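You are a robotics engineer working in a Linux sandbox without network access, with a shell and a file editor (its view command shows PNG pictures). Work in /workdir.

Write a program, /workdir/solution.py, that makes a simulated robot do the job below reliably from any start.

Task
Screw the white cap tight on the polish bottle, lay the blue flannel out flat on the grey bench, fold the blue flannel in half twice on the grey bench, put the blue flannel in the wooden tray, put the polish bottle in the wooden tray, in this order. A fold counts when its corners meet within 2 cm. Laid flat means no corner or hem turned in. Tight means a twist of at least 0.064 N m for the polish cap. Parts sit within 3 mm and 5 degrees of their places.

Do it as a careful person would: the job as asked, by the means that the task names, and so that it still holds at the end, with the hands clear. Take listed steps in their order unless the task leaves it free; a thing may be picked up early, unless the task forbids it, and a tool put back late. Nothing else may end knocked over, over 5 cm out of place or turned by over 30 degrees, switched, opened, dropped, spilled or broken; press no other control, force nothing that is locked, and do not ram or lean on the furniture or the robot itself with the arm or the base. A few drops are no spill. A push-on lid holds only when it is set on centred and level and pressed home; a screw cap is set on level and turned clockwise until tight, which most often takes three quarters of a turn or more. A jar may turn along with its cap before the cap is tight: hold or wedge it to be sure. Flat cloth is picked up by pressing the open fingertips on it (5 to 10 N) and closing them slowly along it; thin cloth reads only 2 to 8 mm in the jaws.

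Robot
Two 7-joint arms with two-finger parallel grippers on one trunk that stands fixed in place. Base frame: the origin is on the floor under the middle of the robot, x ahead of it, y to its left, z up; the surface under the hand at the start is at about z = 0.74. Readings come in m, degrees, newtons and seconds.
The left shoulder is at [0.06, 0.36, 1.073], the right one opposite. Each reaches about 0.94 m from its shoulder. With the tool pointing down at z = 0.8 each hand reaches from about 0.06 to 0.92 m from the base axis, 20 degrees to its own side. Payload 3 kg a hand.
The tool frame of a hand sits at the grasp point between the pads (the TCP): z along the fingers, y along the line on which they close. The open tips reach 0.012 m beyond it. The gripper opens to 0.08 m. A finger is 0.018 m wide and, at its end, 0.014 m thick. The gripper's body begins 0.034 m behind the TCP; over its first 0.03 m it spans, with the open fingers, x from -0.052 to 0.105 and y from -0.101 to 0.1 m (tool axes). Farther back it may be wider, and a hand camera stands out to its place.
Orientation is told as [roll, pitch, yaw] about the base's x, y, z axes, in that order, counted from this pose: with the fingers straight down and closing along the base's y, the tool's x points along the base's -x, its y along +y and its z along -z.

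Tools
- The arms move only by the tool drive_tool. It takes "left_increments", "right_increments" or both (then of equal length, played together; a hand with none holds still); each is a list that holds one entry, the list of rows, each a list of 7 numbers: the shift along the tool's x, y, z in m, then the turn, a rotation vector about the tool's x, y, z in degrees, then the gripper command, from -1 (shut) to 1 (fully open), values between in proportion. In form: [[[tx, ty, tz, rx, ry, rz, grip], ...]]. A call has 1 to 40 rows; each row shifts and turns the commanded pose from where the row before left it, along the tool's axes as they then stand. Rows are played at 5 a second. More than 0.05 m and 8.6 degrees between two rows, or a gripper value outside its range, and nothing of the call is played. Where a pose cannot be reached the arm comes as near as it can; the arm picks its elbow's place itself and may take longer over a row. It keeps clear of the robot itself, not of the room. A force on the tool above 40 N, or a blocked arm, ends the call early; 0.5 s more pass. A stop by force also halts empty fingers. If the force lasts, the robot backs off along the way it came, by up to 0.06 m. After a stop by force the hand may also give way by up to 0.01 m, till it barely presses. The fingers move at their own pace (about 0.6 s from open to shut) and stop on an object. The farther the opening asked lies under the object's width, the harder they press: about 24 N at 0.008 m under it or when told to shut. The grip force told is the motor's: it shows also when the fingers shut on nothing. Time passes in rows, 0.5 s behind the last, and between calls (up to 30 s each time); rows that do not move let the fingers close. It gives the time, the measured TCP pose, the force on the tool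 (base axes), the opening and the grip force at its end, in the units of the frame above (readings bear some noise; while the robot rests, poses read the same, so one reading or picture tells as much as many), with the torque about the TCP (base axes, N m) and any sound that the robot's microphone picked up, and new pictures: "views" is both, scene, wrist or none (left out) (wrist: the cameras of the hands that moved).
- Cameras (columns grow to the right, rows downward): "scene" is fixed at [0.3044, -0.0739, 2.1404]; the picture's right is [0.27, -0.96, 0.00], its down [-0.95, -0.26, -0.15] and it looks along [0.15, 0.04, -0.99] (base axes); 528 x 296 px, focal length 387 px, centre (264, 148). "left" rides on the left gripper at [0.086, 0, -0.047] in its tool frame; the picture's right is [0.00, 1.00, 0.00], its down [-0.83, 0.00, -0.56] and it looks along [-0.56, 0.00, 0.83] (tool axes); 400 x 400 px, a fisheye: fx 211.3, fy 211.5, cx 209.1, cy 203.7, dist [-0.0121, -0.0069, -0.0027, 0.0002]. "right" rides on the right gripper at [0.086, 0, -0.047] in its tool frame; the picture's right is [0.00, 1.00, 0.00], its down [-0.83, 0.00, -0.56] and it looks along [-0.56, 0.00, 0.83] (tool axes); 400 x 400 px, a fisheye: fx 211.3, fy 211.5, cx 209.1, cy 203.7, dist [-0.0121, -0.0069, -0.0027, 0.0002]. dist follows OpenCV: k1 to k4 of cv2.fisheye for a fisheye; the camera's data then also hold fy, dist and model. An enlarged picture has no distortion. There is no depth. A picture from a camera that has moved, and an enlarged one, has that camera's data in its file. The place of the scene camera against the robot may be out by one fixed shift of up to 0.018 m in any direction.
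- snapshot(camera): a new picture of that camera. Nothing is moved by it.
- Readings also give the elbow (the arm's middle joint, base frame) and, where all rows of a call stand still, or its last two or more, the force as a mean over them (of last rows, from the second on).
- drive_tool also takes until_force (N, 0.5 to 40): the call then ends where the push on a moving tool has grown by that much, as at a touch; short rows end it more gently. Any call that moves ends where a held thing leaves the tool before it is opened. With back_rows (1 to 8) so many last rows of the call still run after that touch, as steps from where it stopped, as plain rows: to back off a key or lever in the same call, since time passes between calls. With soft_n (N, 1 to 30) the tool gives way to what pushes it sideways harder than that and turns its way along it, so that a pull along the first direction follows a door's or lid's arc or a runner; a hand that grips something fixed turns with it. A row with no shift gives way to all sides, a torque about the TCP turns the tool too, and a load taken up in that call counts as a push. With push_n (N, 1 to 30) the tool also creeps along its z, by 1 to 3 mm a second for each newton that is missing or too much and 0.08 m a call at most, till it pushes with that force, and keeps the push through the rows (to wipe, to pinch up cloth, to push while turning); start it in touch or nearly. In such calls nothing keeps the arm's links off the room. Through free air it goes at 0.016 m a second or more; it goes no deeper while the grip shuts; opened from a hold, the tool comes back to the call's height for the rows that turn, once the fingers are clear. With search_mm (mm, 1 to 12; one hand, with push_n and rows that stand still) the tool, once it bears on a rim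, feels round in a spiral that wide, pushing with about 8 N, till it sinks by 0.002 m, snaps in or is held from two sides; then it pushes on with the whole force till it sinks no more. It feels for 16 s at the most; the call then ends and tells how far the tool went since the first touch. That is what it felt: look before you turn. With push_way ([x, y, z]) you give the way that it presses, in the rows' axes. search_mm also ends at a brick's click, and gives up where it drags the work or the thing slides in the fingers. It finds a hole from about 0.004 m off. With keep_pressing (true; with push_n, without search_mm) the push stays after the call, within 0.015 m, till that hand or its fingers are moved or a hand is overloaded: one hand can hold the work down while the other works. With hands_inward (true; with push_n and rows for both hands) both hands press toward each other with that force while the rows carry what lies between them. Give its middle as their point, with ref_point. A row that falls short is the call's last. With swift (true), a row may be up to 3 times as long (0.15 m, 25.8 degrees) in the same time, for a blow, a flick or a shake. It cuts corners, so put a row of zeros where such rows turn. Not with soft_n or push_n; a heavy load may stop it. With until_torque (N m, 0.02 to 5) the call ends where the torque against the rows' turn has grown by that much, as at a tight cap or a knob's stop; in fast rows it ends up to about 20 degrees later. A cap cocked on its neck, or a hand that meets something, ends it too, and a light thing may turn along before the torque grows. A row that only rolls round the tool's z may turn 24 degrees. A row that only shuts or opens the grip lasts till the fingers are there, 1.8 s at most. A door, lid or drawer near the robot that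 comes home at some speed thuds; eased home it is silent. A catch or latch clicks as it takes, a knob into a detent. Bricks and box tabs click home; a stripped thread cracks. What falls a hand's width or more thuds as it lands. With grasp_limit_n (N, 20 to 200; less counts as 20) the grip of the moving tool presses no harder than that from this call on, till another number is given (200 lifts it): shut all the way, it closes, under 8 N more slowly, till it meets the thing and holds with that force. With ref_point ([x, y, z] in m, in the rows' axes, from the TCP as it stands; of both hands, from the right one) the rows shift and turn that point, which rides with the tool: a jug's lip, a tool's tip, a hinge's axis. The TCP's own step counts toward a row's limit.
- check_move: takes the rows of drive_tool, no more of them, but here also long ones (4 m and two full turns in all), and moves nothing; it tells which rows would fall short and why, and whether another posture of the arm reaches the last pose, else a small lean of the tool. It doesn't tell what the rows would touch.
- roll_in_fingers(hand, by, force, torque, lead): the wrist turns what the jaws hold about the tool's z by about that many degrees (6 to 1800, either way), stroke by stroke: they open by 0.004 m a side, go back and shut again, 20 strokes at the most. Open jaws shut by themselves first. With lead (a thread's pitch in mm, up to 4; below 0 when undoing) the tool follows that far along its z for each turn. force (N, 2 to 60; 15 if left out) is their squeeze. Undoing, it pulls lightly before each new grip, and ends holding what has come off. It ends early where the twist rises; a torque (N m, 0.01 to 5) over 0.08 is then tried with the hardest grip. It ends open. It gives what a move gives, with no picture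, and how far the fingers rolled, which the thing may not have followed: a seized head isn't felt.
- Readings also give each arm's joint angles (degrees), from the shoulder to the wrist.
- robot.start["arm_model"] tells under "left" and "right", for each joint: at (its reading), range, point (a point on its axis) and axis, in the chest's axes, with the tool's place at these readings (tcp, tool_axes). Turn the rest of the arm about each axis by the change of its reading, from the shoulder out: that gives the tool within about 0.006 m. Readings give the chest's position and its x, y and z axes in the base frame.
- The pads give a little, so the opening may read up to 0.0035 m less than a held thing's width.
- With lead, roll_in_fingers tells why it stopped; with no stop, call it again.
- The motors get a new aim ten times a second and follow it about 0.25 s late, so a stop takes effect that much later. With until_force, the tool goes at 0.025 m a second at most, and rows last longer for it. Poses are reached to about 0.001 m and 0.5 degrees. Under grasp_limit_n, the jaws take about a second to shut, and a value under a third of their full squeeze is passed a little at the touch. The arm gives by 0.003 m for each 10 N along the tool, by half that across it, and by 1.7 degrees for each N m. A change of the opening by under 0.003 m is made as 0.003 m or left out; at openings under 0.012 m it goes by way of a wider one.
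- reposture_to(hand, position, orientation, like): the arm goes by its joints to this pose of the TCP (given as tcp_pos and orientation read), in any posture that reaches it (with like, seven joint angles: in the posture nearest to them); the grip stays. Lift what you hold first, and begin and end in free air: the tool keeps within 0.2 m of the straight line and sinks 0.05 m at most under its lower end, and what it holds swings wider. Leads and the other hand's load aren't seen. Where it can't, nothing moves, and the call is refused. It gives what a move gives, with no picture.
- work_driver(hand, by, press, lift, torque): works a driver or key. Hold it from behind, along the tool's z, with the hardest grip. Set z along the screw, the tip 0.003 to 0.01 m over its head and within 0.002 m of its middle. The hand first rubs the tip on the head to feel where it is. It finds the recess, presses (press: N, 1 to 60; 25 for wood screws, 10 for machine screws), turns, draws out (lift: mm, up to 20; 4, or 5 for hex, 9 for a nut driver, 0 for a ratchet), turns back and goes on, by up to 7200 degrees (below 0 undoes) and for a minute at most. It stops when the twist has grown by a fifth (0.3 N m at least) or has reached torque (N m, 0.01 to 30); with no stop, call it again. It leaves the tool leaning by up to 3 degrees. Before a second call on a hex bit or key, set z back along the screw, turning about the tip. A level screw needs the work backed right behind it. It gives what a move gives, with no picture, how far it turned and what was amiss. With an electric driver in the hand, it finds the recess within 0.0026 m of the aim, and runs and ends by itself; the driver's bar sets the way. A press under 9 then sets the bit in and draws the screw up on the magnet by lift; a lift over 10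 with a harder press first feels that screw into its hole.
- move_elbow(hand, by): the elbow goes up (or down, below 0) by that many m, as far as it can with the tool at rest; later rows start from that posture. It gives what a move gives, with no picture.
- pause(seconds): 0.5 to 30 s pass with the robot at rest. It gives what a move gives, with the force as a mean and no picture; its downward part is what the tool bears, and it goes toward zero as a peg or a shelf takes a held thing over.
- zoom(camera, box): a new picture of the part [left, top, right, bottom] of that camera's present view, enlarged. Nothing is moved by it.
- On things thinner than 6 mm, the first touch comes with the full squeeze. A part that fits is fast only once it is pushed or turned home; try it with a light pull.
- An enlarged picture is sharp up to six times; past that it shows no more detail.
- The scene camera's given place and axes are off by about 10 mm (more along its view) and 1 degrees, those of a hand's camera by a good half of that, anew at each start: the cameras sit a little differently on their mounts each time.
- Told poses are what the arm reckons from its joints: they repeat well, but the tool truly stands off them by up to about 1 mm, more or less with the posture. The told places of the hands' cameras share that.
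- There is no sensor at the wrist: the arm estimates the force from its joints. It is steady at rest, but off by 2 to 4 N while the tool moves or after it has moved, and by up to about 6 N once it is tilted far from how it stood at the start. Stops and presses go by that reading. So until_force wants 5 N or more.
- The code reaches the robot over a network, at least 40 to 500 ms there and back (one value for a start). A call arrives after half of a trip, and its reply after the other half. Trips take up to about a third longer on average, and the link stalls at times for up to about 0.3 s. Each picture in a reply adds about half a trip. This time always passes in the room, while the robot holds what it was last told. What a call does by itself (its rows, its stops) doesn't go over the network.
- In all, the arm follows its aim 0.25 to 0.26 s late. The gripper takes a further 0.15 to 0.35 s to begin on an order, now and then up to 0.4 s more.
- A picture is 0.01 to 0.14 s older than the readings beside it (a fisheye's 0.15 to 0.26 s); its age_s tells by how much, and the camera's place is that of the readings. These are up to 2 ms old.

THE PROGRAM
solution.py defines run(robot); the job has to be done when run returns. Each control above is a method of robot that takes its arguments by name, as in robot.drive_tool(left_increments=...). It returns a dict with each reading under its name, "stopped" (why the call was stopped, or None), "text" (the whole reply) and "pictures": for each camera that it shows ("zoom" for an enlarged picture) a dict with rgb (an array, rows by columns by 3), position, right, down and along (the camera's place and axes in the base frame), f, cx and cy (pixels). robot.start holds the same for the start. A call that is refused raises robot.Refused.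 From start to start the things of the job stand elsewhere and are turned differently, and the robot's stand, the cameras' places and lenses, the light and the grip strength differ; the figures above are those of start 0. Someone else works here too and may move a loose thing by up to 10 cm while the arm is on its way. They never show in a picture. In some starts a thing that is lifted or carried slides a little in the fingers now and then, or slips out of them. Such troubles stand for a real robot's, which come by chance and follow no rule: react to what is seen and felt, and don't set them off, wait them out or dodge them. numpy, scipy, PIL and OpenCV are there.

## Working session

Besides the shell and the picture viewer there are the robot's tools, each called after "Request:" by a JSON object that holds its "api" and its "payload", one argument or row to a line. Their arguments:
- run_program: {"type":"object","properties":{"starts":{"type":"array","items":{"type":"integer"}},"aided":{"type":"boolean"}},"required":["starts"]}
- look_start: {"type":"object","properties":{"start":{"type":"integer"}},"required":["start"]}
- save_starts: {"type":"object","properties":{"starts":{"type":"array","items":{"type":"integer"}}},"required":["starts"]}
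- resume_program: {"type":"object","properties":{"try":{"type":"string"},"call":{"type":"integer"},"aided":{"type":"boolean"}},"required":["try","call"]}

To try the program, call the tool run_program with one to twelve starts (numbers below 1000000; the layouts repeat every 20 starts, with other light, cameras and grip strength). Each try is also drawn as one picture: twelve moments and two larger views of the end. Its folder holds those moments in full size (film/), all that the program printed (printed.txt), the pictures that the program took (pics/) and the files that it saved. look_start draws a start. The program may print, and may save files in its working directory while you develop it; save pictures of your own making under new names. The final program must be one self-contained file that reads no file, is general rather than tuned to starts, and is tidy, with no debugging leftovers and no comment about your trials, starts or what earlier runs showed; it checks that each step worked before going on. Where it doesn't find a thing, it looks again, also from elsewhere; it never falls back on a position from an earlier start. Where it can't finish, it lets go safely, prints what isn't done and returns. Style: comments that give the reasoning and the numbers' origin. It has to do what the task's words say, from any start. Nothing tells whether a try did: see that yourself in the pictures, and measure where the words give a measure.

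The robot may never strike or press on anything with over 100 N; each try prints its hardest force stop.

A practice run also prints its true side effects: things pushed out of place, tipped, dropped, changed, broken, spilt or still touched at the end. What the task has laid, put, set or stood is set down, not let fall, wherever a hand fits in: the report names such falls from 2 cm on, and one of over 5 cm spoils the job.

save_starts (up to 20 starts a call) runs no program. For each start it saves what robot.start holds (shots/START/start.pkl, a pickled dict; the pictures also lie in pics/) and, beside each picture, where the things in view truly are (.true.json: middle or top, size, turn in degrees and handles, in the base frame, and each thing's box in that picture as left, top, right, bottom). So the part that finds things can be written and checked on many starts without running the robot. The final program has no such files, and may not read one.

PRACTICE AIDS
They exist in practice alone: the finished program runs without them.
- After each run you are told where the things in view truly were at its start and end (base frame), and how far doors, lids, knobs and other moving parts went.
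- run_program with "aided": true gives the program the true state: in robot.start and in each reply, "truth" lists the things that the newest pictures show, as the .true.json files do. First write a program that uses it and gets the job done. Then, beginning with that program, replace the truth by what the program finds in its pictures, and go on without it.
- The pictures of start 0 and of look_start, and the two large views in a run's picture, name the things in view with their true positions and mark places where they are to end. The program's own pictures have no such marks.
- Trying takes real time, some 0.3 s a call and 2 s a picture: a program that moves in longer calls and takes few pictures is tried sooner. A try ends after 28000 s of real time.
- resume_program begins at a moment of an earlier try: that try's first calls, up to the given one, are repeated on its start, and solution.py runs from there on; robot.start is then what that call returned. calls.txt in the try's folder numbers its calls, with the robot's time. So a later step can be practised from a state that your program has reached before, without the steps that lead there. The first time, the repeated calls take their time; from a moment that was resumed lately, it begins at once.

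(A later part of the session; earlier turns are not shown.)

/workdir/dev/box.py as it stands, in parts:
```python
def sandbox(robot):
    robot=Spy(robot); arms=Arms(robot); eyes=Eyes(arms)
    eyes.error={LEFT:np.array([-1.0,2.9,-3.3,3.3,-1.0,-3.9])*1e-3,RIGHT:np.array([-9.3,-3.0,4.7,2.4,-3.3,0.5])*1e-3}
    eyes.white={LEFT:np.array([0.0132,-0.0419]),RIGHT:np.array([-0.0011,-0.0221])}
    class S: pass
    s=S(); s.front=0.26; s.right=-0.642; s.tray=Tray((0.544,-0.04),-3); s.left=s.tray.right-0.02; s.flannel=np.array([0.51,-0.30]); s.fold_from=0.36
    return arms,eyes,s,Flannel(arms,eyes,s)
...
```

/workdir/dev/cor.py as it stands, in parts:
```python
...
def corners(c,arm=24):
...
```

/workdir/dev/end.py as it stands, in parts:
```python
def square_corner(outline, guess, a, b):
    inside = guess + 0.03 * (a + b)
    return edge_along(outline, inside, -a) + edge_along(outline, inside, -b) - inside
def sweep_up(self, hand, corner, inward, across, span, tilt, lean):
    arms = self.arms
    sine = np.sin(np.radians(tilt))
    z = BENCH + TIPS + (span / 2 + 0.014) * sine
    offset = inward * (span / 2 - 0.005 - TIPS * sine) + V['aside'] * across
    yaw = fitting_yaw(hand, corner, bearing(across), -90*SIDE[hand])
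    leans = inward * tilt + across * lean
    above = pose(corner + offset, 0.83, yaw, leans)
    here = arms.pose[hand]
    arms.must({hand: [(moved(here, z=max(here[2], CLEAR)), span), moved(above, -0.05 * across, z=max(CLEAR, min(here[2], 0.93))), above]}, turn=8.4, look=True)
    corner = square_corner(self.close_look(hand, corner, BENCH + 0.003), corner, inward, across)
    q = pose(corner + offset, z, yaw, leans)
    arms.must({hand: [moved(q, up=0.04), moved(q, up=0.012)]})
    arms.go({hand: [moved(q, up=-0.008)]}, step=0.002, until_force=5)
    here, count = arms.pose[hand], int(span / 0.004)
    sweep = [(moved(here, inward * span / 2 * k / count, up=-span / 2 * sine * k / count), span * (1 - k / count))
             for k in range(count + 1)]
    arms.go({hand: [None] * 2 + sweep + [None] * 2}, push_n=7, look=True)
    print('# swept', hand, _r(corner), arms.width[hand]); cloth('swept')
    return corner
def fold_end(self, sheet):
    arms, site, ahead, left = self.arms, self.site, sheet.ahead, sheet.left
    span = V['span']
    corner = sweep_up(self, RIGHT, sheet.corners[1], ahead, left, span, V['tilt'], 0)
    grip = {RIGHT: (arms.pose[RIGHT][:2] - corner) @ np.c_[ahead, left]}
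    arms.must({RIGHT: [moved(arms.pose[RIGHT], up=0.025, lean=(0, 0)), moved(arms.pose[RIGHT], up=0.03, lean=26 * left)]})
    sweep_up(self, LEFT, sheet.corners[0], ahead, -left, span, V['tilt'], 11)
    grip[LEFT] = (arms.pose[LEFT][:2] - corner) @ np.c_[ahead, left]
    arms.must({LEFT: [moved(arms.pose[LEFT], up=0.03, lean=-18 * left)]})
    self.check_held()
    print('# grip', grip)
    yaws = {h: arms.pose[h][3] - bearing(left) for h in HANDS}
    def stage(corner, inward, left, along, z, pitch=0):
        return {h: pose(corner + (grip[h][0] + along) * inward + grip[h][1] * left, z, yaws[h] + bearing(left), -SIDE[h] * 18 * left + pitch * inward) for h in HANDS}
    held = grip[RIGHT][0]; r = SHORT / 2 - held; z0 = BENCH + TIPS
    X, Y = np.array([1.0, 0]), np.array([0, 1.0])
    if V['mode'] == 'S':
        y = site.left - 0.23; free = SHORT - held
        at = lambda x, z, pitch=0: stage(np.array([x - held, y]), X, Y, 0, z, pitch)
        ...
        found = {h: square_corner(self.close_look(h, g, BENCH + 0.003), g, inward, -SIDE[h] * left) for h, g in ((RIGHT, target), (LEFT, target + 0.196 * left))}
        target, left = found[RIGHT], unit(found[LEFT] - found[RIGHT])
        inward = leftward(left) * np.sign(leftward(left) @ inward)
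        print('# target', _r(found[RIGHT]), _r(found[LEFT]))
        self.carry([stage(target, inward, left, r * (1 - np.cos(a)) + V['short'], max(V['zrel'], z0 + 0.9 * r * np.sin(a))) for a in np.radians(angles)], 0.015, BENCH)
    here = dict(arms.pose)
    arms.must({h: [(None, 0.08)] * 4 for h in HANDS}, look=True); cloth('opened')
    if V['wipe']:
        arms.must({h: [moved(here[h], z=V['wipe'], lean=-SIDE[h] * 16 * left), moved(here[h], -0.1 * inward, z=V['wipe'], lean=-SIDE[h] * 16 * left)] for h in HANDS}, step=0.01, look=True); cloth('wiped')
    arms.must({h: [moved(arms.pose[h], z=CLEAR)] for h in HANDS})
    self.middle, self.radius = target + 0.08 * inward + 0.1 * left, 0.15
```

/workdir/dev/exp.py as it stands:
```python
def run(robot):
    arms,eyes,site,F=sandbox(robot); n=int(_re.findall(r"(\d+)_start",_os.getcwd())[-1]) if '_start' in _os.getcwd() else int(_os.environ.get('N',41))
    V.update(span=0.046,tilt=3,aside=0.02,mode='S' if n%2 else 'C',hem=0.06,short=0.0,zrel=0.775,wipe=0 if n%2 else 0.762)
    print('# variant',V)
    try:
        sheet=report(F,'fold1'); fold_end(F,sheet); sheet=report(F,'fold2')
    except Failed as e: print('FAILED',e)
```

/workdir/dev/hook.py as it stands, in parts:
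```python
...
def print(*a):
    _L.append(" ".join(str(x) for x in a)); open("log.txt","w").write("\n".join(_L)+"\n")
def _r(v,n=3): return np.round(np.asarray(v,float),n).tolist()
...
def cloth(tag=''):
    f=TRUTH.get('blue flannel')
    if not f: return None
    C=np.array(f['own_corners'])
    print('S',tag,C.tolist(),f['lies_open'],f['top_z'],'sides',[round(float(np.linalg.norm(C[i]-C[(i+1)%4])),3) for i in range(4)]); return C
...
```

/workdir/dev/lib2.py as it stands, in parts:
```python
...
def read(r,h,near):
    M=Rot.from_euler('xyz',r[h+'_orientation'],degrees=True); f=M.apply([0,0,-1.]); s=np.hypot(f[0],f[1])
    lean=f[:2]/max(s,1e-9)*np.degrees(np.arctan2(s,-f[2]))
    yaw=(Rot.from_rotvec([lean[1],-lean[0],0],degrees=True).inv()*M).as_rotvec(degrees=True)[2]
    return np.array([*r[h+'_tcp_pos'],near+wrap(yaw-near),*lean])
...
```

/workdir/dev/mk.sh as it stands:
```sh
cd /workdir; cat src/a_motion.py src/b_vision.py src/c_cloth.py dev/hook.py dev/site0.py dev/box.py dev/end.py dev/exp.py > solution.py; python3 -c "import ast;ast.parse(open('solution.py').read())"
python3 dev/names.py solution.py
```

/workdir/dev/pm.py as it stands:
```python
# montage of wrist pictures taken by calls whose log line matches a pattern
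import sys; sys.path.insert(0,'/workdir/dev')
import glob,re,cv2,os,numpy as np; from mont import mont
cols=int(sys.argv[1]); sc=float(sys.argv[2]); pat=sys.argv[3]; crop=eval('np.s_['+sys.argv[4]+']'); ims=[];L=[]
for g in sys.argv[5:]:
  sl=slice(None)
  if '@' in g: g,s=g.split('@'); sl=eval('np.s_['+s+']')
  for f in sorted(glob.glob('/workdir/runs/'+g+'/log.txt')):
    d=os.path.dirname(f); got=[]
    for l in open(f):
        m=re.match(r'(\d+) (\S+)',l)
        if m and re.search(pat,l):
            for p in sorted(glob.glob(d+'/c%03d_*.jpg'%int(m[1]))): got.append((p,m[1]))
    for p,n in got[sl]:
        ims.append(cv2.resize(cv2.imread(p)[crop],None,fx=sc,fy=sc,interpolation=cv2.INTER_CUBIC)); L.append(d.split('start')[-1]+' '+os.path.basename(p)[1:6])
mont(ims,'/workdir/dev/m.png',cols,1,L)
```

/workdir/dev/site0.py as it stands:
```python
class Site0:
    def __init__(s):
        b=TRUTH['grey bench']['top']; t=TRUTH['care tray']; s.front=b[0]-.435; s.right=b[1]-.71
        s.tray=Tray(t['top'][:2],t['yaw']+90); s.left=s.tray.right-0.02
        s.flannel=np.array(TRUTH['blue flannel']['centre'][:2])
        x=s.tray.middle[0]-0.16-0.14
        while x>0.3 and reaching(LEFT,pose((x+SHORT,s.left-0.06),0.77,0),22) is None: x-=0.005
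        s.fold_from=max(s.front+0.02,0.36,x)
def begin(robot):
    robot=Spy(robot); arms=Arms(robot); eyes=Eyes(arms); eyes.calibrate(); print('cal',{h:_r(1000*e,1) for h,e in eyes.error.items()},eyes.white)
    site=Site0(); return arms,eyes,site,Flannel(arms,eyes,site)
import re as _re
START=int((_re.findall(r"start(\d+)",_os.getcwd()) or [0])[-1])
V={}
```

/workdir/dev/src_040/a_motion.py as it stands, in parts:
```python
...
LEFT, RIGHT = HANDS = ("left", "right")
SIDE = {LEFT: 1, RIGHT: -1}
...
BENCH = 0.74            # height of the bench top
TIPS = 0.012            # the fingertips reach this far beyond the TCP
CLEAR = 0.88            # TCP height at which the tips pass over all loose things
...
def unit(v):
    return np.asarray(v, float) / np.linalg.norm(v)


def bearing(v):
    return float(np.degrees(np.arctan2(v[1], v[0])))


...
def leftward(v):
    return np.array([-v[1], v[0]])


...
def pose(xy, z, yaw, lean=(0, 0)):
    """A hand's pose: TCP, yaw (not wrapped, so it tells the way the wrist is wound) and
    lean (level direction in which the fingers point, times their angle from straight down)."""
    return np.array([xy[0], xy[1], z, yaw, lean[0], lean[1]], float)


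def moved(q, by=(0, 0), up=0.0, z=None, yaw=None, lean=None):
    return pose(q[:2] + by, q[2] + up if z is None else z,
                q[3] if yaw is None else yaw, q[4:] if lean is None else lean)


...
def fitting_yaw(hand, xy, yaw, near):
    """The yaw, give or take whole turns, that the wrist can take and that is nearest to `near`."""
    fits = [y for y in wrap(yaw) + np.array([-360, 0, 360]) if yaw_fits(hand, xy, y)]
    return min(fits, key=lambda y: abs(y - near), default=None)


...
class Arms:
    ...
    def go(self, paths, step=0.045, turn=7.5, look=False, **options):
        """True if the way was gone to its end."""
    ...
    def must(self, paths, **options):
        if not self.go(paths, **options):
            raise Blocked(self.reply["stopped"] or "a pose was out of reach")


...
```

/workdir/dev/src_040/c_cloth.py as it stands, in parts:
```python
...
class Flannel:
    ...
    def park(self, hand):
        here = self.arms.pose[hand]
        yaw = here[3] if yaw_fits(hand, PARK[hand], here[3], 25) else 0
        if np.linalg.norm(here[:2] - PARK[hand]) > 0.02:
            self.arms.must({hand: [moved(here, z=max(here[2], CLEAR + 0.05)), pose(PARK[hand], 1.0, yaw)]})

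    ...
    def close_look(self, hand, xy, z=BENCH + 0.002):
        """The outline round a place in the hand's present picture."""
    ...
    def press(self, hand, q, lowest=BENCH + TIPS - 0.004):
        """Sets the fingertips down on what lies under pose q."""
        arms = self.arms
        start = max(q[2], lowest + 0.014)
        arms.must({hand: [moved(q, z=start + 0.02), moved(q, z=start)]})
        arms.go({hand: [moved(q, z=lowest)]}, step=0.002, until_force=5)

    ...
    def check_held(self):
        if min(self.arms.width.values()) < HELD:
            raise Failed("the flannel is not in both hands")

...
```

View /workdir/dev/m.png

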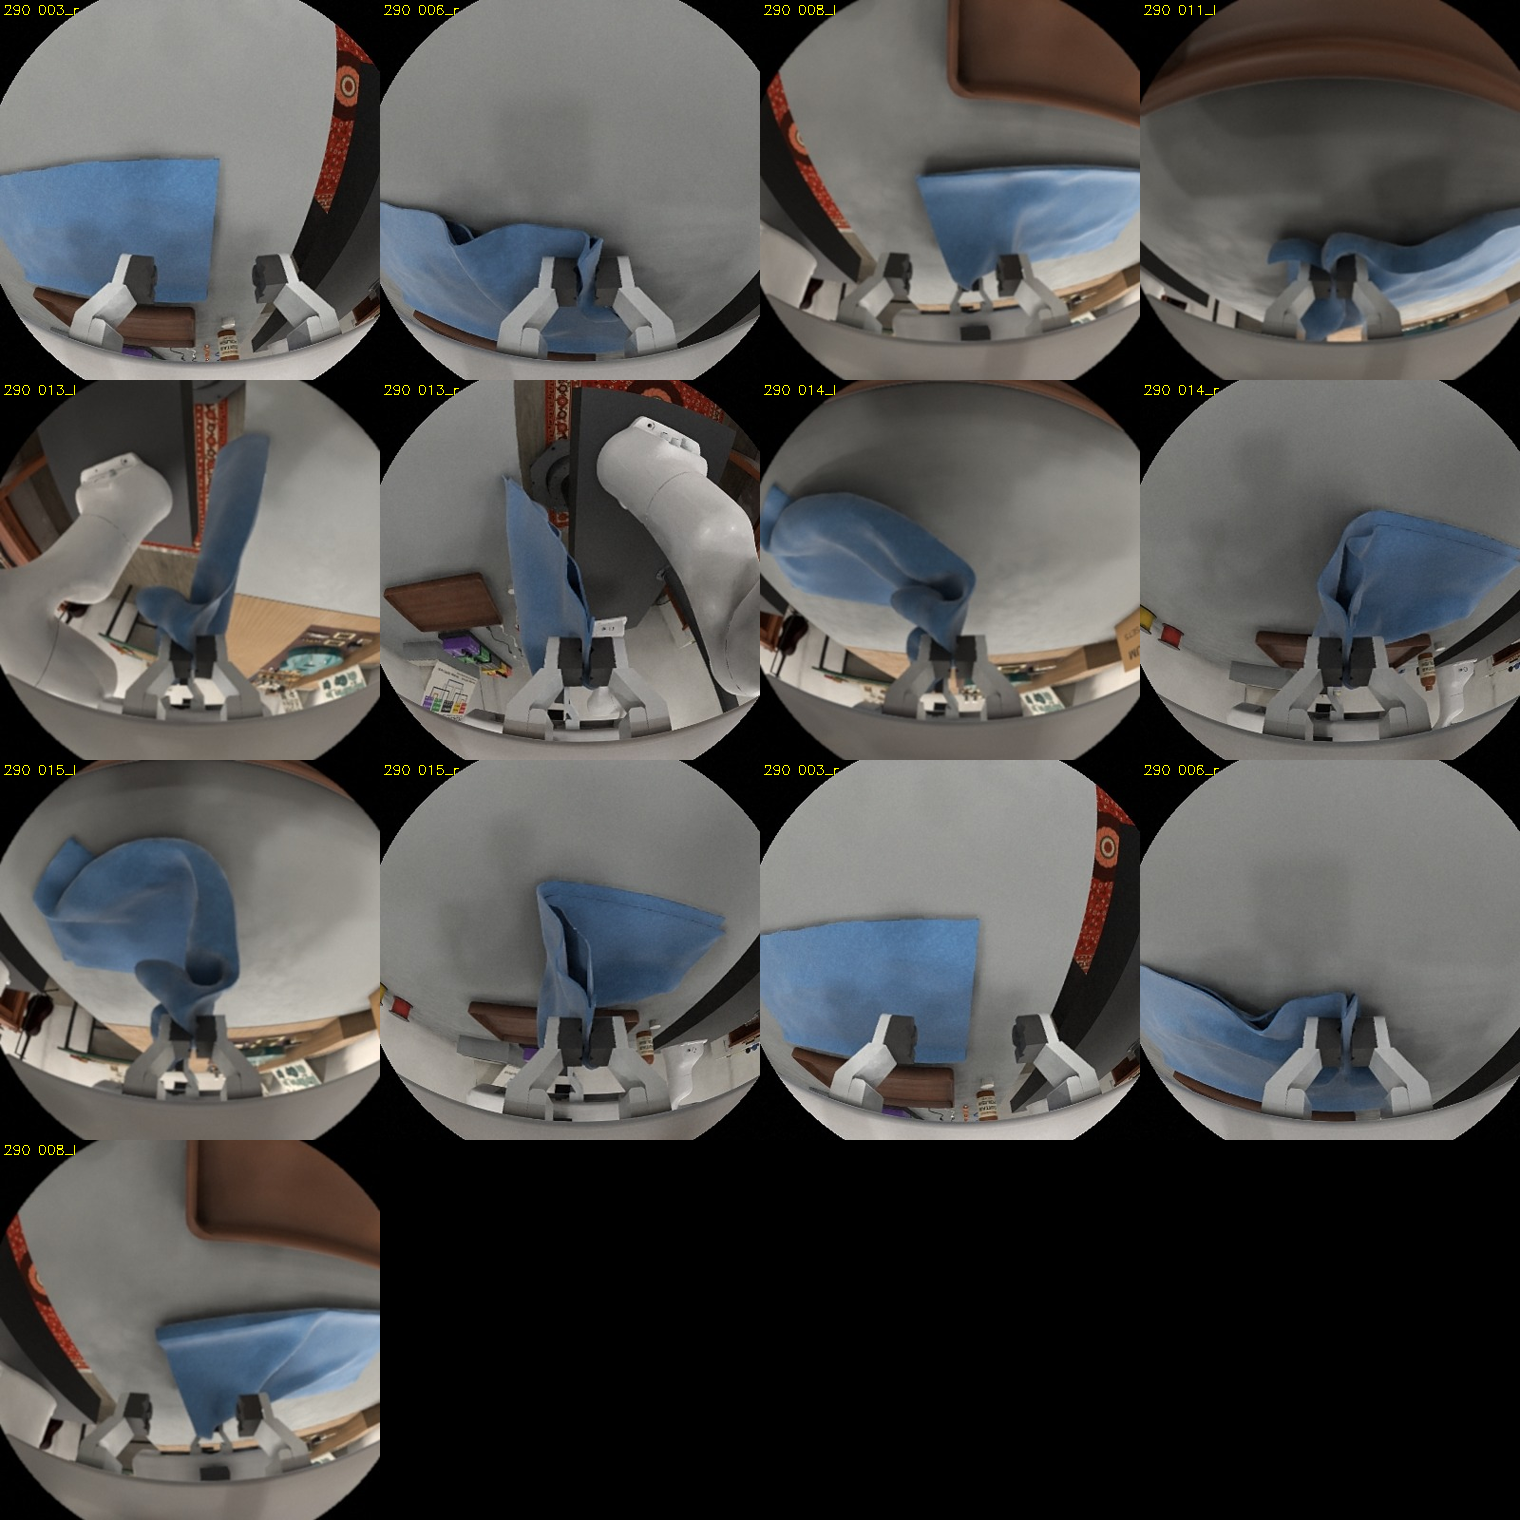

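```bash
cd /workdir; python3 - <<'EOF'
s=open('dev/end.py').read()
a=s.index('def sweep_up'); b=s.index("    self.check_held()\n    print('# grip'")
s=s[:a]+'''def sweep_up(self, corners, inward, left, span, tilt, lean):
    arms = self.arms
    sine = np.sin(np.radians(tilt))
    z = BENCH + TIPS + (span / 2 + 0.014) * sine + 0.009 * np.sin(np.radians(lean))
    def at(h, z):
        across = -SIDE[h] * left
        return pose(corners[h] + inward * (span / 2 - 0.005 - TIPS * sine) + V['aside'] * across, z,
                    fitting_yaw(h, corners[h], bearing(across), -90 * SIDE[h]), inward * tilt + across * lean)
    for h in HANDS:
        here = arms.pose[h]
        arms.must({h: [(moved(here, z=max(here[2], CLEAR)), span), moved(at(h, 0.9), 0.05 * SIDE[h] * left), at(h, 0.84)]}, turn=8.4, look=True)
        corners[h] = square_corner(self.close_look(h, corners[h], BENCH + 0.003), corners[h], inward, -SIDE[h] * left)
    arms.must({h: [at(h, z + 0.04), at(h, z + 0.01)] for h in HANDS})
    for h in HANDS:
        arms.go({h: [at(h, z - 0.008)]}, step=0.002, until_force=5)
    count = int(span / 0.004); lag = V['lag']
    arms.go({h: [None] * 2 + [(moved(arms.pose[h], inward * span / 2 * max(0, k - lag) / count), span * max(0, 1 - k / count))
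                              for k in range(count + lag + 1)] + [None] * 2 for h in HANDS}, push_n=7, look=True)
    print('# swept', corners, arms.width); cloth('swept')
    return corners
def fold_end(self, sheet):
    arms, site, ahead, left = self.arms, self.site, sheet.ahead, sheet.left
    span = V['span']
    corner = sweep_up(self, {LEFT: sheet.corners[0], RIGHT: sheet.corners[1]}, ahead, left, span, V['tilt'], V['lean'])[RIGHT]
    grip = {h: (arms.pose[h][:2] - corner) @ np.c_[ahead, left] for h in HANDS}
    arms.must({h: [moved(arms.pose[h], up=0.02)] for h in HANDS})
'''+s[b:]
s=s.replace("-SIDE[h] * 18 * left + pitch","-SIDE[h] * V['lean'] * left + pitch").replace("-SIDE[h] * 16 * left","-SIDE[h] * V['lean'] * left")
s=s.replace('''    inside = guess + 0.03 * (a + b)
''','''    near = outline[np.linalg.norm(outline - guess, axis=1) < 0.09]
    inside = near[(near @ (a + b)).argmin()] + 0.03 * (a + b)
''')
open('dev/end.py','w').write(s)
s=open('dev/exp.py').read()
s=s.replace("mode='S' if n%2 else 'C'","lag=2,lean=14,mode='C'").replace("wipe=0 if n%2 else 0.762","wipe=0.762")
open('dev/exp.py','w').write(s)
EOF
sh dev/mk.sh; BOX=1 N=42 python3 dev/mock.py 290 FAILED '#'
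```

```text
290 t=45
# variant {'span': 0.046, 'tilt': 3, 'aside': 0.02, 'lag': 2, 'lean': 14, 'mode': 'C', 'hem': 0.06, 'short': 0.0, 'zrel': 0.775, 'wipe': 0.762}
# sheet [0.31, 0.193, 0.001] [0.001, 0.001, 0.002, 0.002] [[0.366, -0.208], [0.366, -0.4], [0.676, -0.401], [0.676, -0.208]]
# swept {'left': array([ 0.35515352, -0.20444838]), 'right': array([ 0.35780772, -0.38842991])} {'left': 0.003, 'right': 0.003}
# grip {'left': array([0.03746699, 0.16397774]), 'right': array([0.04037197, 0.02      ])}
# target [0.667, -0.389] [0.671, -0.204]
# target [0.667, -0.39] [0.671, -0.205]
# sheet [0.309, 0.193, 0.001] [0.001, 0.001, 0.001, 0.001] [[0.361, -0.194], [0.361, -0.386], [0.67, -0.387], [0.67, -0.194]]
```

Request:
{"api": "resume_program", "payload": {
  "try": "033_start290",
  "call": 72,
  "aided": true
}}

```text
start 290: the program ran to its end; ended at 212 s after 14 calls; force stops 0; side effects: care flannel is still touched; picture: runs/043_start290/film.png
truly, at the start (base frame, m): polish bottle middle [0.317, 0.033, 0.792], turned -2.0 degrees; polish cap middle [0.322, -0.068, 0.748], turned -65.0 degrees; blue flannel middle [0.526, -0.468, 0.763], its own corners [[0.434, -0.427, 0.75], [0.52, -0.465, 0.741], [0.678, -0.508, 0.741], [0.493, -0.341, 0.741]], 29% lying open; grey bench top [0.695, 0.068, 0.74], turned -90.0 degrees; care tray top [0.544, -0.04, 0.745], turned -93.0 degrees; white power plug middle [0.413, 0.131, 0.745], turned -168.0 degrees; black power plug middle [0.463, 0.138, 0.745], turned -170.0 degrees; orange patch plug middle [0.363, 0.172, 0.746], turned -160.0 degrees; wooden tray middle [0.544, -0.04, 0.752], turned -93.0 degrees; white power lead middle [0.413, 0.24, 0.742]; blue patch plug middle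 [0.313, 0.255, 0.746], turned -162.0 degrees; orange patch lead middle [0.363, 0.275, 0.743]; black power lead middle [0.463, 0.29, 0.742]
truly, at the end (base frame, m): polish bottle middle [0.317, 0.033, 0.792], turned -2.0 degrees; polish cap middle [0.322, -0.068, 0.748], turned -65.0 degrees; blue flannel middle [0.586, -0.3, 0.745], its own corners [[0.651, -0.401, 0.758], [0.655, -0.405, 0.742], [0.665, -0.397, 0.741], [0.529, -0.288, 0.755]], 26% lying open; grey bench top [0.695, 0.068, 0.74], turned -90.0 degrees; care tray top [0.544, -0.04, 0.745], turned -93.0 degrees; wooden tray middle [0.544, -0.04, 0.752], turned -93.0 degrees; string stock case middle [1.025, -0.425, 0.8], turned -96.0 degrees; yellow wire reel middle [1.045, -0.165, 0.765], turned -90.0 degrees; red wire reel middle [1.015, -0.065, 0.765], turned -90.0 degrees; pickup ring middle [0.745, -0.798, 0.744], turned -87.0 degrees; tailpiece middle [0.625, -0.815, 0.747], turned -94.0 degrees
```

```bash
cd /workdir; python3 dev/st.py '043*' '.' '.' | cut -c1-200;  grep -v '^[S#]' runs/043_start290/log.txt | cut -c1-200; python3 dev/pm.py 5 0.78 'sweep_up|carry|fold_end|survey' ':,:' '043_start290@3:'
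```

```text
== 043_start290
  # variant {'span': 0.046, 'tilt': 3, 'aside': 0.02, 'lag': 2, 'lean': 14, 'mode': 'C', 'hem': 0.06, 'short': 0.0, 'zrel': 0.775, 'wipe': 0.762}
 fold1   0.5 top18 z1,2,1,1 0-3 (-10,-7) 1-2 (-11,-9) w30.2
  # sheet [0.318, 0.198, 0.001] [0.001, 0.006, 0.009, 0.001] [[0.361, -0.19], [0.348, -0.391], [0.67, -0.4], [0.674, -0.206]]
  # swept {'left': array([ 0.35984   , -0.20540079]), 'right': array([ 0.35044542, -0.388186  ])} {'left': 0.0043, 'right': 0.0023}
 swept   0.46 top19 z3,2,1,0 0-3 (14,-16) 1-2 (-10,-9)
  # grip {'left': array([0.04373903, 0.16110365]), 'right': array([0.04050267, 0.02017208])}
 carry   0.31 top119 z103,2,1,7 (30,-110) (179,-122) (189,-114) at (476,-283) MAX 220 w4.3 w2.3
  # target [0.663, -0.403] [0.668, -0.217]
 carry   0.26 top89 z73,2,1,17 (64,-113) (133,-118) (143,-110) at (522,-287) MAX 181 w4.3 w2.3
  # target [0.664, -0.402] [0.67, -0.216]
 carry   0.26 top38 z21,2,1,15 (94,-113) (127,-118) (137,-110) at (528,-287) MAX 176 w4.3 w2.3
 opened  0.26 top30 z18,2,1,15 (122,-113) (126,-117) (136,-109) at (529,-288) MAX 174 w80.0 w80.0
  14 fold_end:1233 t212+1.9(5) l[0.637, -0.239, 0.762][0, -15, -92] w80. (row 4: the arm is stretched; short by 0.007 m and 0.0 degrees)
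  FAILED a pose was out of reach
1 survey:629 t174+1.4(2) r[0.494, -0.299, 1.115][0, 0, 176] w30.2 F[0, 0, -1]  
3 sweep_up:1189 t179+4.8(5) l[0.38, -0.211, 0.839][3, -14, -92] w45.8 F[0, 0, 0]  
4 sweep_up:1189 t183+4.2(4) r[0.366, -0.371, 0.84][2, -14, 87] w46.4 F[0, 0, -1]  
5 sweep_up:1191 t185+1.6(2) l[0.376, -0.226, 0.766][3, -14, -92] w45.8 F[2, 2, 0] r[0.369, -0.37, 0.767][-3, -14, 88] w46.4 F[0, 1, -1]  
6 sweep_up:1193 t187+2.1(3) l[0.377, -0.226, 0.756][3, -14, -92] w45.8 F[1, 2, 0] stopped in row 7 (left hand): the force on the tool changed by as much as was asked; the commanded pose now li 
7 sweep_up:1193 t189+2.3(5) r[0.369, -0.368, 0.756][-3, -14, 88] w46.4 F[0, 0, -1] stopped in row 8 (right hand): the force on the tool changed by as much as was asked; the commanded pose now l 
8 sweep_up:1195 t199+9.7(27) l[0.4, -0.229, 0.756][3, -14, -92] w4.3 F[0, 0, 6] r[0.392, -0.37, 0.756][-3, -14, 88] w2.3 F[-1, 1, 3]  
9 fold_end:1204 t200+1.1(4) l[0.4, -0.228, 0.772][3, -14, -92] w4.3 F[2, -1, 0] r[0.392, -0.369, 0.774][-3, -14, 88] w2.3 F[0, 1, -2]  
10 carry:961 t202+2.5(10) l[0.517, -0.234, 0.857][0, -14, -92] w4.3 F[0, 2, -1] r[0.508, -0.374, 0.857][0, -14, 88] w2.3 F[0, -1, -2]  
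11 carry:961 t205+2.5(9) l[0.589, -0.24, 0.826][0, -14, -91] w4.3 F[1, 2, 2] r[0.588, -0.381, 0.826][0, -14, 88] w2.3 F[-1, 1, -1]  
12 carry:961 t207+2.1(9) l[0.626, -0.24, 0.775][0, -14, -92] w4.3 F[2, 1, 0] r[0.624, -0.381, 0.775][0, -14, 88] w2.3 F[0, 1, -2]  
13 fold_end:1231 t210+2.7(7) l[0.626, -0.24, 0.775][0, -14, -92] w80.0 F[2, 2, 1] r[0.624, -0.381, 0.775][0, -14, 89] w80.0 F[0, 1, -2]  
14 fold_end:1233 t212+1.9(5) l[0.637, -0.239, 0.762][0, -15, -92] w80.0 F[0, 1, 0] r[0.643, -0.382, 0.763][0, -14, 89] w80.0 F[0, 0, -2]  left hand out of reach, approached as far as the arm can: row 
FAILED a pose was out of reach
```

View /workdir/dev/m.png

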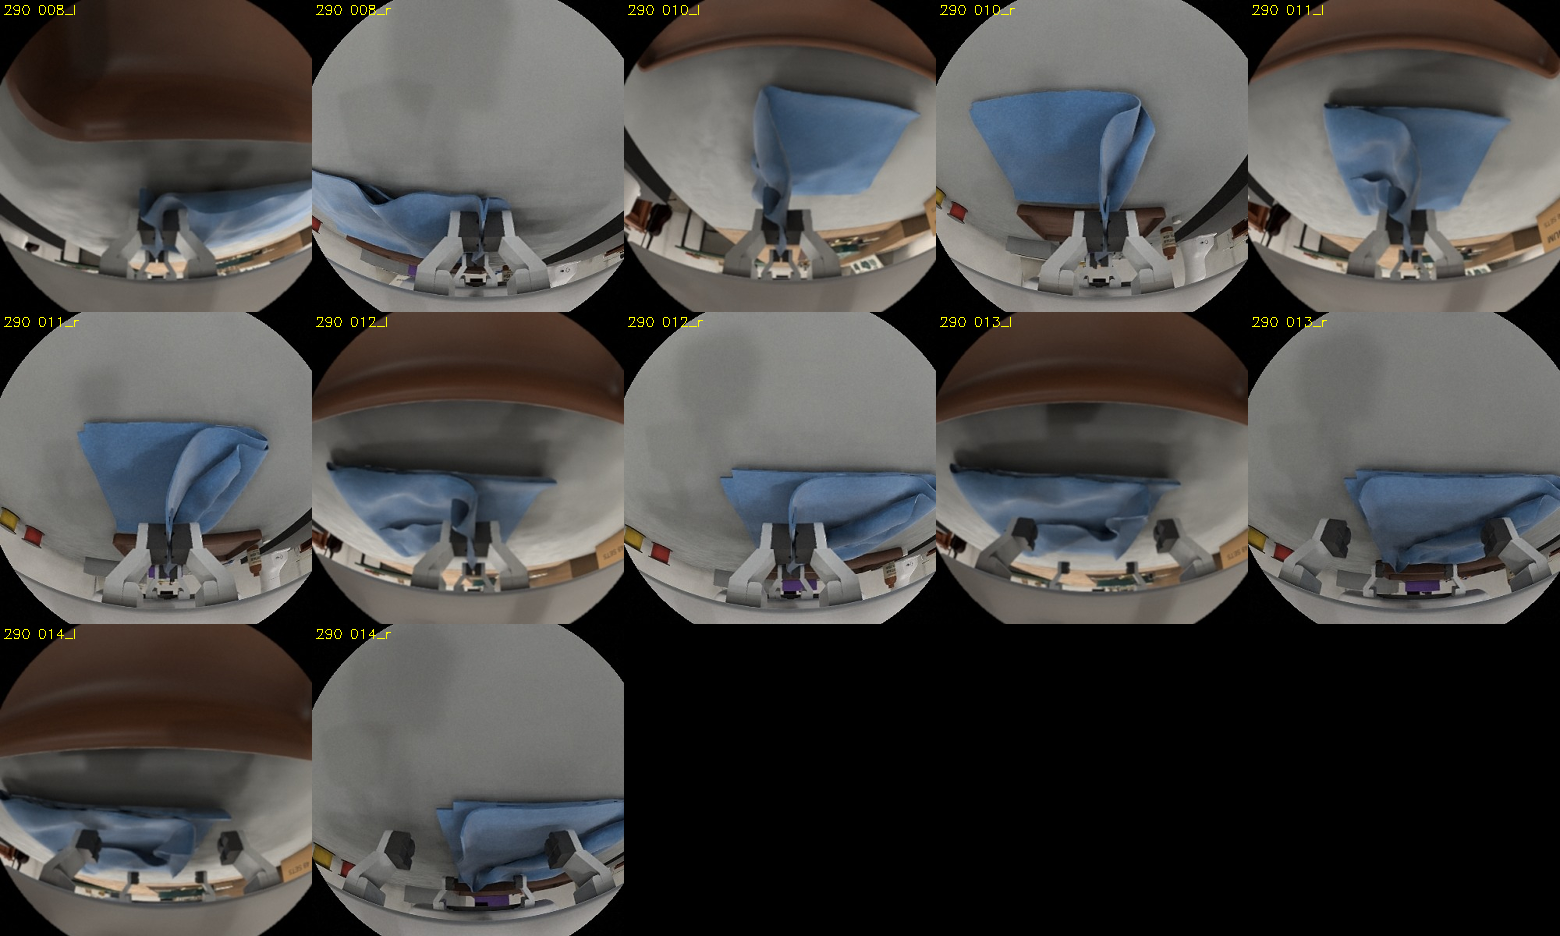

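```bash
cd /workdir; cp dev/exp.py dev/exp043.py; cat > dev/exp.py <<'EOF'
def grip_test(F,corner,inward,across,ks,angle,span,push,over,tilt=0,lean=0,aside=0.02):
    arms=F.arms; way=unit(inward*np.cos(np.radians(angle))+across*np.sin(np.radians(angle)))
    side=leftward(way)*np.sign(leftward(way)@across)
    q=pose(corner+way*(over+span/2)+across*aside*(angle==0),0.768,fitting_yaw(RIGHT,corner,bearing(side),90),way*tilt+side*lean)
    arms.must({RIGHT:[(moved(arms.pose[RIGHT],z=max(0.82,arms.pose[RIGHT][2])),span),moved(q,z=0.82)]},turn=8.4)
    F.press(RIGHT,q); A=np.array(TRUTH['blue flannel']['own_corners'])
    here=arms.pose[RIGHT]; count=int(span/0.004); lag=1
    arms.go({RIGHT:[None]*2+[(moved(here,way*span/2*max(0,k-lag)/count),span*max(0,1-k/count)) for k in range(count+lag+1)]+[None]*2},push_n=push,look=True)
    B=np.array(TRUTH['blue flannel']['own_corners']); w=arms.width[RIGHT]
    arms.must({RIGHT:[moved(arms.pose[RIGHT],inward*0.02,up=0.06)]},step=0.02,look=True); C=np.array(TRUTH['blue flannel']['own_corners'])
    print('# TEST',ks,angle,span,push,over,tilt,lean,'w %.1f %.1f'%(1000*w,1000*arms.width[RIGHT]),'drawn',_r(1000*(B-A)[ks,:2]@way,0),'z',_r(1000*C[ks,2]-740,0))
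    arms.must({RIGHT:[moved(arms.pose[RIGHT],-inward*0.02,z=0.775)]+[(None,0.08)]*4+[moved(arms.pose[RIGHT],z=0.84)]},step=0.02,look=True); C=np.array(TRUTH['blue flannel']['own_corners'])
    print('#   back',_r(1000*(C-A)[ks],0))
def run(robot):
    arms,eyes,site,F=sandbox(robot); n=int(_re.findall(r"(\d+)_start",_os.getcwd())[-1]) if '_start' in _os.getcwd() else int(_os.environ.get('N',44))
    X,Y=np.array([1.,0]),np.array([0,1.])
    F.park(LEFT)
    v=[(0,.06,7,.018),(0,.06,14,.018),(45,.06,7,.03),(45,.06,14,.03)][n%4]
    try:
        grip_test(F,np.array([0.351,-0.388]),X,Y,[0,3],*v)
        grip_test(F,np.array([0.666,-0.404]),-X,Y,[1,2],*v)
    except Failed as e: print('FAILED',e)
EOF
sh dev/mk.sh; BOX=1 N=46 python3 dev/mock.py 290 FAILED '#'
```

```text
290 t=35
# TEST [0, 3] 45 0.06 7 0.03 0 0 w 3.0 3.0 drawn [0.0, 0.0] z [1.0, 1.0]
#   back [[0.0, 0.0, 0.0], [0.0, 0.0, 0.0]]
# TEST [1, 2] 45 0.06 7 0.03 0 0 w 3.0 3.0 drawn [0.0, 0.0] z [1.0, 1.0]
#   back [[0.0, 0.0, 0.0], [0.0, 0.0, 0.0]]
```

Request:
{"api": "resume_program", "payload": {
  "try": "033_start290",
  "call": 72,
  "aided": true
}}

```text
start 290: the program ran to its end; ended at 209 s after 12 calls; force stops 0; side effects: none; picture: runs/044_start290/film.png
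truly, at the start (base frame, m): polish bottle middle [0.317, 0.033, 0.792], turned -2.0 degrees; polish cap middle [0.322, -0.068, 0.748], turned -65.0 degrees; blue flannel middle [0.526, -0.468, 0.763], its own corners [[0.434, -0.427, 0.75], [0.52, -0.465, 0.741], [0.678, -0.508, 0.741], [0.493, -0.341, 0.741]], 29% lying open; grey bench top [0.695, 0.068, 0.74], turned -90.0 degrees; care tray top [0.544, -0.04, 0.745], turned -93.0 degrees; white power plug middle [0.413, 0.131, 0.745], turned -168.0 degrees; black power plug middle [0.463, 0.138, 0.745], turned -170.0 degrees; orange patch plug middle [0.363, 0.172, 0.746], turned -160.0 degrees; wooden tray middle [0.544, -0.04, 0.752], turned -93.0 degrees; white power lead middle [0.413, 0.24, 0.742]; blue patch plug middle [0.313, 0.255, 0.746], turned -162.0 degrees; orange patch lead middle [0.363, 0.275, 0.743]; black power lead middle [0.463, 0.29, 0.742]
truly, at the end (base frame, m): polish bottle middle [0.317, 0.033, 0.792], turned -2.0 degrees; polish cap middle [0.322, -0.068, 0.748], turned -65.0 degrees; blue flannel middle [0.511, -0.311, 0.748], its own corners [[0.374, -0.387, 0.741], [0.617, -0.401, 0.741], [0.623, -0.384, 0.741], [0.424, -0.374, 0.741]], 42% lying open; grey bench top [0.695, 0.068, 0.74], turned -90.0 degrees; care tray top [0.544, -0.04, 0.745], turned -93.0 degrees; orange patch plug middle [0.363, 0.378, 0.746], turned -160.0 degrees; white power plug middle [0.413, 0.349, 0.745], turned -167.0 degrees; orange patch lead middle [0.363, 0.275, 0.743]; blue patch plug middle [0.313, 0.255, 0.746], turned -162.0 degrees; black power lead middle [0.463, 0.29, 0.742]; black power plug middle [0.413, 0.428, 0.745], turned -170.0 degrees; white power lead middle [0.413,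 0.24, 0.742]; blue patch lead middle [0.313, 0.435, 0.743]; black power plug middle [0.463, 0.442, 0.745], turned -170.0 degrees; orange patch plug middle [0.363, 0.172, 0.746], turned -160.0 degrees; orange patch plug middle [0.363, 0.492, 0.746], turned -160.0 degrees
```

Request:
{"api": "resume_program", "payload": {
  "try": "033_start290",
  "call": 72,
  "aided": true
}}

```text
start 290: the program ran to its end; ended at 205 s after 12 calls; force stops 1, the hardest at 40 N; side effects: none; picture: runs/045_start290/film.png
truly, at the start (base frame, m): polish bottle middle [0.317, 0.033, 0.792], turned -2.0 degrees; polish cap middle [0.322, -0.068, 0.748], turned -65.0 degrees; blue flannel middle [0.526, -0.468, 0.763], its own corners [[0.434, -0.427, 0.75], [0.52, -0.465, 0.741], [0.678, -0.508, 0.741], [0.493, -0.341, 0.741]], 29% lying open; grey bench top [0.695, 0.068, 0.74], turned -90.0 degrees; care tray top [0.544, -0.04, 0.745], turned -93.0 degrees; white power plug middle [0.413, 0.131, 0.745], turned -168.0 degrees; black power plug middle [0.463, 0.138, 0.745], turned -170.0 degrees; orange patch plug middle [0.363, 0.172, 0.746], turned -160.0 degrees; wooden tray middle [0.544, -0.04, 0.752], turned -93.0 degrees; white power lead middle [0.413, 0.24, 0.742]; blue patch plug middle [0.313, 0.255, 0.746], turned -162.0 degrees; orange patch lead middle [0.363, 0.275, 0.743]; black power lead middle [0.463, 0.29, 0.742]
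truly, at the end (base frame, m): polish bottle middle [0.317, 0.033, 0.792], turned -2.0 degrees; polish cap middle [0.322, -0.068, 0.748], turned -65.0 degrees; blue flannel middle [0.507, -0.305, 0.746], its own corners [[0.351, -0.391, 0.742], [0.615, -0.398, 0.743], [0.599, -0.398, 0.741], [0.361, -0.384, 0.741]], 44% lying open; grey bench top [0.695, 0.068, 0.74], turned -90.0 degrees; care tray top [0.544, -0.04, 0.745], turned -93.0 degrees; orange patch plug middle [0.363, 0.378, 0.746], turned -160.0 degrees; white power plug middle [0.413, 0.349, 0.745], turned -167.0 degrees; orange patch lead middle [0.363, 0.275, 0.743]; blue patch plug middle [0.313, 0.255, 0.746], turned -162.0 degrees; black power lead middle [0.463, 0.29, 0.742]; black power plug middle [0.413, 0.428, 0.745], turned -170.0 degrees; white power lead middle [0.413, 0.24, 0.742]; blue patch lead middle [0.313, 0.435, 0.743]; black power plug middle [0.463, 0.442, 0.745], turned -170.0 degrees; orange patch plug middle [0.363, 0.172, 0.746], turned -160.0 degrees; orange patch plug middle [0.363, 0.492, 0.746], turned -160.0 degrees
```

Request:
{"api": "resume_program", "payload": {
  "try": "033_start290",
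  "call": 72,
  "aided": true
}}

```text
start 290: the program ran to its end; ended at 209 s after 12 calls; force stops 0; side effects: none; picture: runs/046_start290/film.png
truly, at the start (base frame, m): polish bottle middle [0.317, 0.033, 0.792], turned -2.0 degrees; polish cap middle [0.322, -0.068, 0.748], turned -65.0 degrees; blue flannel middle [0.526, -0.468, 0.763], its own corners [[0.434, -0.427, 0.75], [0.52, -0.465, 0.741], [0.678, -0.508, 0.741], [0.493, -0.341, 0.741]], 29% lying open; grey bench top [0.695, 0.068, 0.74], turned -90.0 degrees; care tray top [0.544, -0.04, 0.745], turned -93.0 degrees; white power plug middle [0.413, 0.131, 0.745], turned -168.0 degrees; black power plug middle [0.463, 0.138, 0.745], turned -170.0 degrees; orange patch plug middle [0.363, 0.172, 0.746], turned -160.0 degrees; wooden tray middle [0.544, -0.04, 0.752], turned -93.0 degrees; white power lead middle [0.413, 0.24, 0.742]; blue patch plug middle [0.313, 0.255, 0.746], turned -162.0 degrees; orange patch lead middle [0.363, 0.275, 0.743]; black power lead middle [0.463, 0.29, 0.742]
truly, at the end (base frame, m): polish bottle middle [0.317, 0.033, 0.792], turned -2.0 degrees; blue flannel middle [0.514, -0.297, 0.744], its own corners [[0.376, -0.37, 0.744], [0.605, -0.35, 0.742], [0.653, -0.39, 0.741], [0.379, -0.366, 0.741]], 47% lying open; grey bench top [0.695, 0.068, 0.74], turned -90.0 degrees; care tray top [0.544, -0.04, 0.745], turned -93.0 degrees; orange patch plug middle [0.363, 0.378, 0.746], turned -160.0 degrees; white power plug middle [0.413, 0.349, 0.745], turned -167.0 degrees; orange patch lead middle [0.363, 0.275, 0.743]; blue patch plug middle [0.313, 0.255, 0.746], turned -162.0 degrees; black power lead middle [0.463,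 0.29, 0.742]; black power plug middle [0.413, 0.428, 0.745], turned -170.0 degrees; white power lead middle [0.413, 0.24, 0.742]; blue patch lead middle [0.313, 0.435, 0.743]; black power plug middle [0.463, 0.442, 0.745], turned -170.0 degrees; orange patch plug middle [0.363, 0.172, 0.746], turned -160.0 degrees; orange patch plug middle [0.363, 0.492, 0.746], turned -160.0 degrees; wooden tray middle [0.544, -0.04, 0.752], turned -93.0 degrees
```

Request:
{"api": "resume_program", "payload": {
  "try": "033_start290",
  "call": 72,
  "aided": true
}}

```text
start 290: the program ran to its end; ended at 206 s after 12 calls; force stops 1, the hardest at 40 N; side effects: none; picture: runs/047_start290/film.png
truly, at the start (base frame, m): polish bottle middle [0.317, 0.033, 0.792], turned -2.0 degrees; polish cap middle [0.322, -0.068, 0.748], turned -65.0 degrees; blue flannel middle [0.526, -0.468, 0.763], its own corners [[0.434, -0.427, 0.75], [0.52, -0.465, 0.741], [0.678, -0.508, 0.741], [0.493, -0.341, 0.741]], 29% lying open; grey bench top [0.695, 0.068, 0.74], turned -90.0 degrees; care tray top [0.544, -0.04, 0.745], turned -93.0 degrees; white power plug middle [0.413, 0.131, 0.745], turned -168.0 degrees; black power plug middle [0.463, 0.138, 0.745], turned -170.0 degrees; orange patch plug middle [0.363, 0.172, 0.746], turned -160.0 degrees; wooden tray middle [0.544, -0.04, 0.752], turned -93.0 degrees; white power lead middle [0.413, 0.24, 0.742]; blue patch plug middle [0.313, 0.255, 0.746], turned -162.0 degrees; orange patch lead middle [0.363, 0.275, 0.743]; black power lead middle [0.463, 0.29, 0.742]
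truly, at the end (base frame, m): polish bottle middle [0.317, 0.033, 0.792], turned -2.0 degrees; blue flannel middle [0.516, -0.299, 0.743], its own corners [[0.354, -0.39, 0.742], [0.624, -0.362, 0.743], [0.664, -0.384, 0.741], [0.363, -0.383, 0.741]], 49% lying open; grey bench top [0.695, 0.068, 0.74], turned -90.0 degrees; care tray top [0.544, -0.04, 0.745], turned -93.0 degrees; orange patch plug middle [0.363, 0.378, 0.746], turned -160.0 degrees; white power plug middle [0.413, 0.349, 0.745], turned -167.0 degrees; orange patch lead middle [0.363, 0.275, 0.743]; blue patch plug middle [0.313, 0.255, 0.746], turned -162.0 degrees; black power lead middle [0.463, 0.29, 0.742]; black power plug middle [0.413, 0.428, 0.745], turned -170.0 degrees; white power lead middle [0.413, 0.24, 0.742]; blue patch lead middle [0.313, 0.435, 0.743]; black power plug middle [0.463, 0.442, 0.745], turned -170.0 degrees; orange patch plug middle [0.363, 0.172, 0.746], turned -160.0 degrees; orange patch plug middle [0.363, 0.492, 0.746], turned -160.0 degrees; wooden tray middle [0.544, -0.04, 0.752], turned -93.0 degrees
```

```bash
cd /workdir; grep -h '^[#F]' runs/04[4-7]*/log.txt; python3 dev/pm.py 6 0.64 'grip_test' ':,:' '04[4-7]_start290'
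```

```text
# TEST [0, 3] 0 0.06 7 0.018 0 0 w 10.4 10.1 drawn [54.0, 47.0] z [35.0, 31.0]
#   back [[37.0, -2.0, -1.0], [67.0, 7.0, 0.0]]
# TEST [1, 2] 0 0.06 7 0.018 0 0 w 10.7 7.2 drawn [51.0, 46.0] z [48.0, 33.0]
#   back [[-42.0, 2.0, -1.0], [-45.0, 11.0, 0.0]]
# TEST [0, 3] 0 0.06 14 0.018 0 0 w 55.4 0.0 drawn [2.0, 2.0] z [2.0, 1.0]
#   back [[0.0, 0.0, 0.0], [0.0, 0.0, 0.0]]
# TEST [1, 2] 0 0.06 14 0.018 0 0 w 3.8 3.8 drawn [54.0, 50.0] z [42.0, 21.0]
#   back [[-45.0, 3.0, 1.0], [-71.0, -5.0, 0.0]]
# TEST [0, 3] 45 0.06 7 0.03 0 0 w 4.1 3.8 drawn [58.0, 57.0] z [56.0, 35.0]
#   back [[29.0, 20.0, 2.0], [23.0, 15.0, 0.0]]
# TEST [1, 2] 45 0.06 7 0.03 0 0 w 2.6 2.6 drawn [57.0, 55.0] z [33.0, 1.0]
#   back [[-53.0, 52.0, 0.0], [-16.0, 3.0, 0.0]]
# TEST [0, 3] 45 0.06 14 0.03 0 0 w 55.4 0.0 drawn [0.0, 0.0] z [2.0, 1.0]
#   back [[1.0, 0.0, 0.0], [0.0, 0.0, 0.0]]
# TEST [1, 2] 45 0.06 14 0.03 0 0 w 2.9 2.9 drawn [54.0, 54.0] z [34.0, 1.0]
#   back [[-38.0, 39.0, 0.0], [-8.0, 9.0, 0.0]]
```

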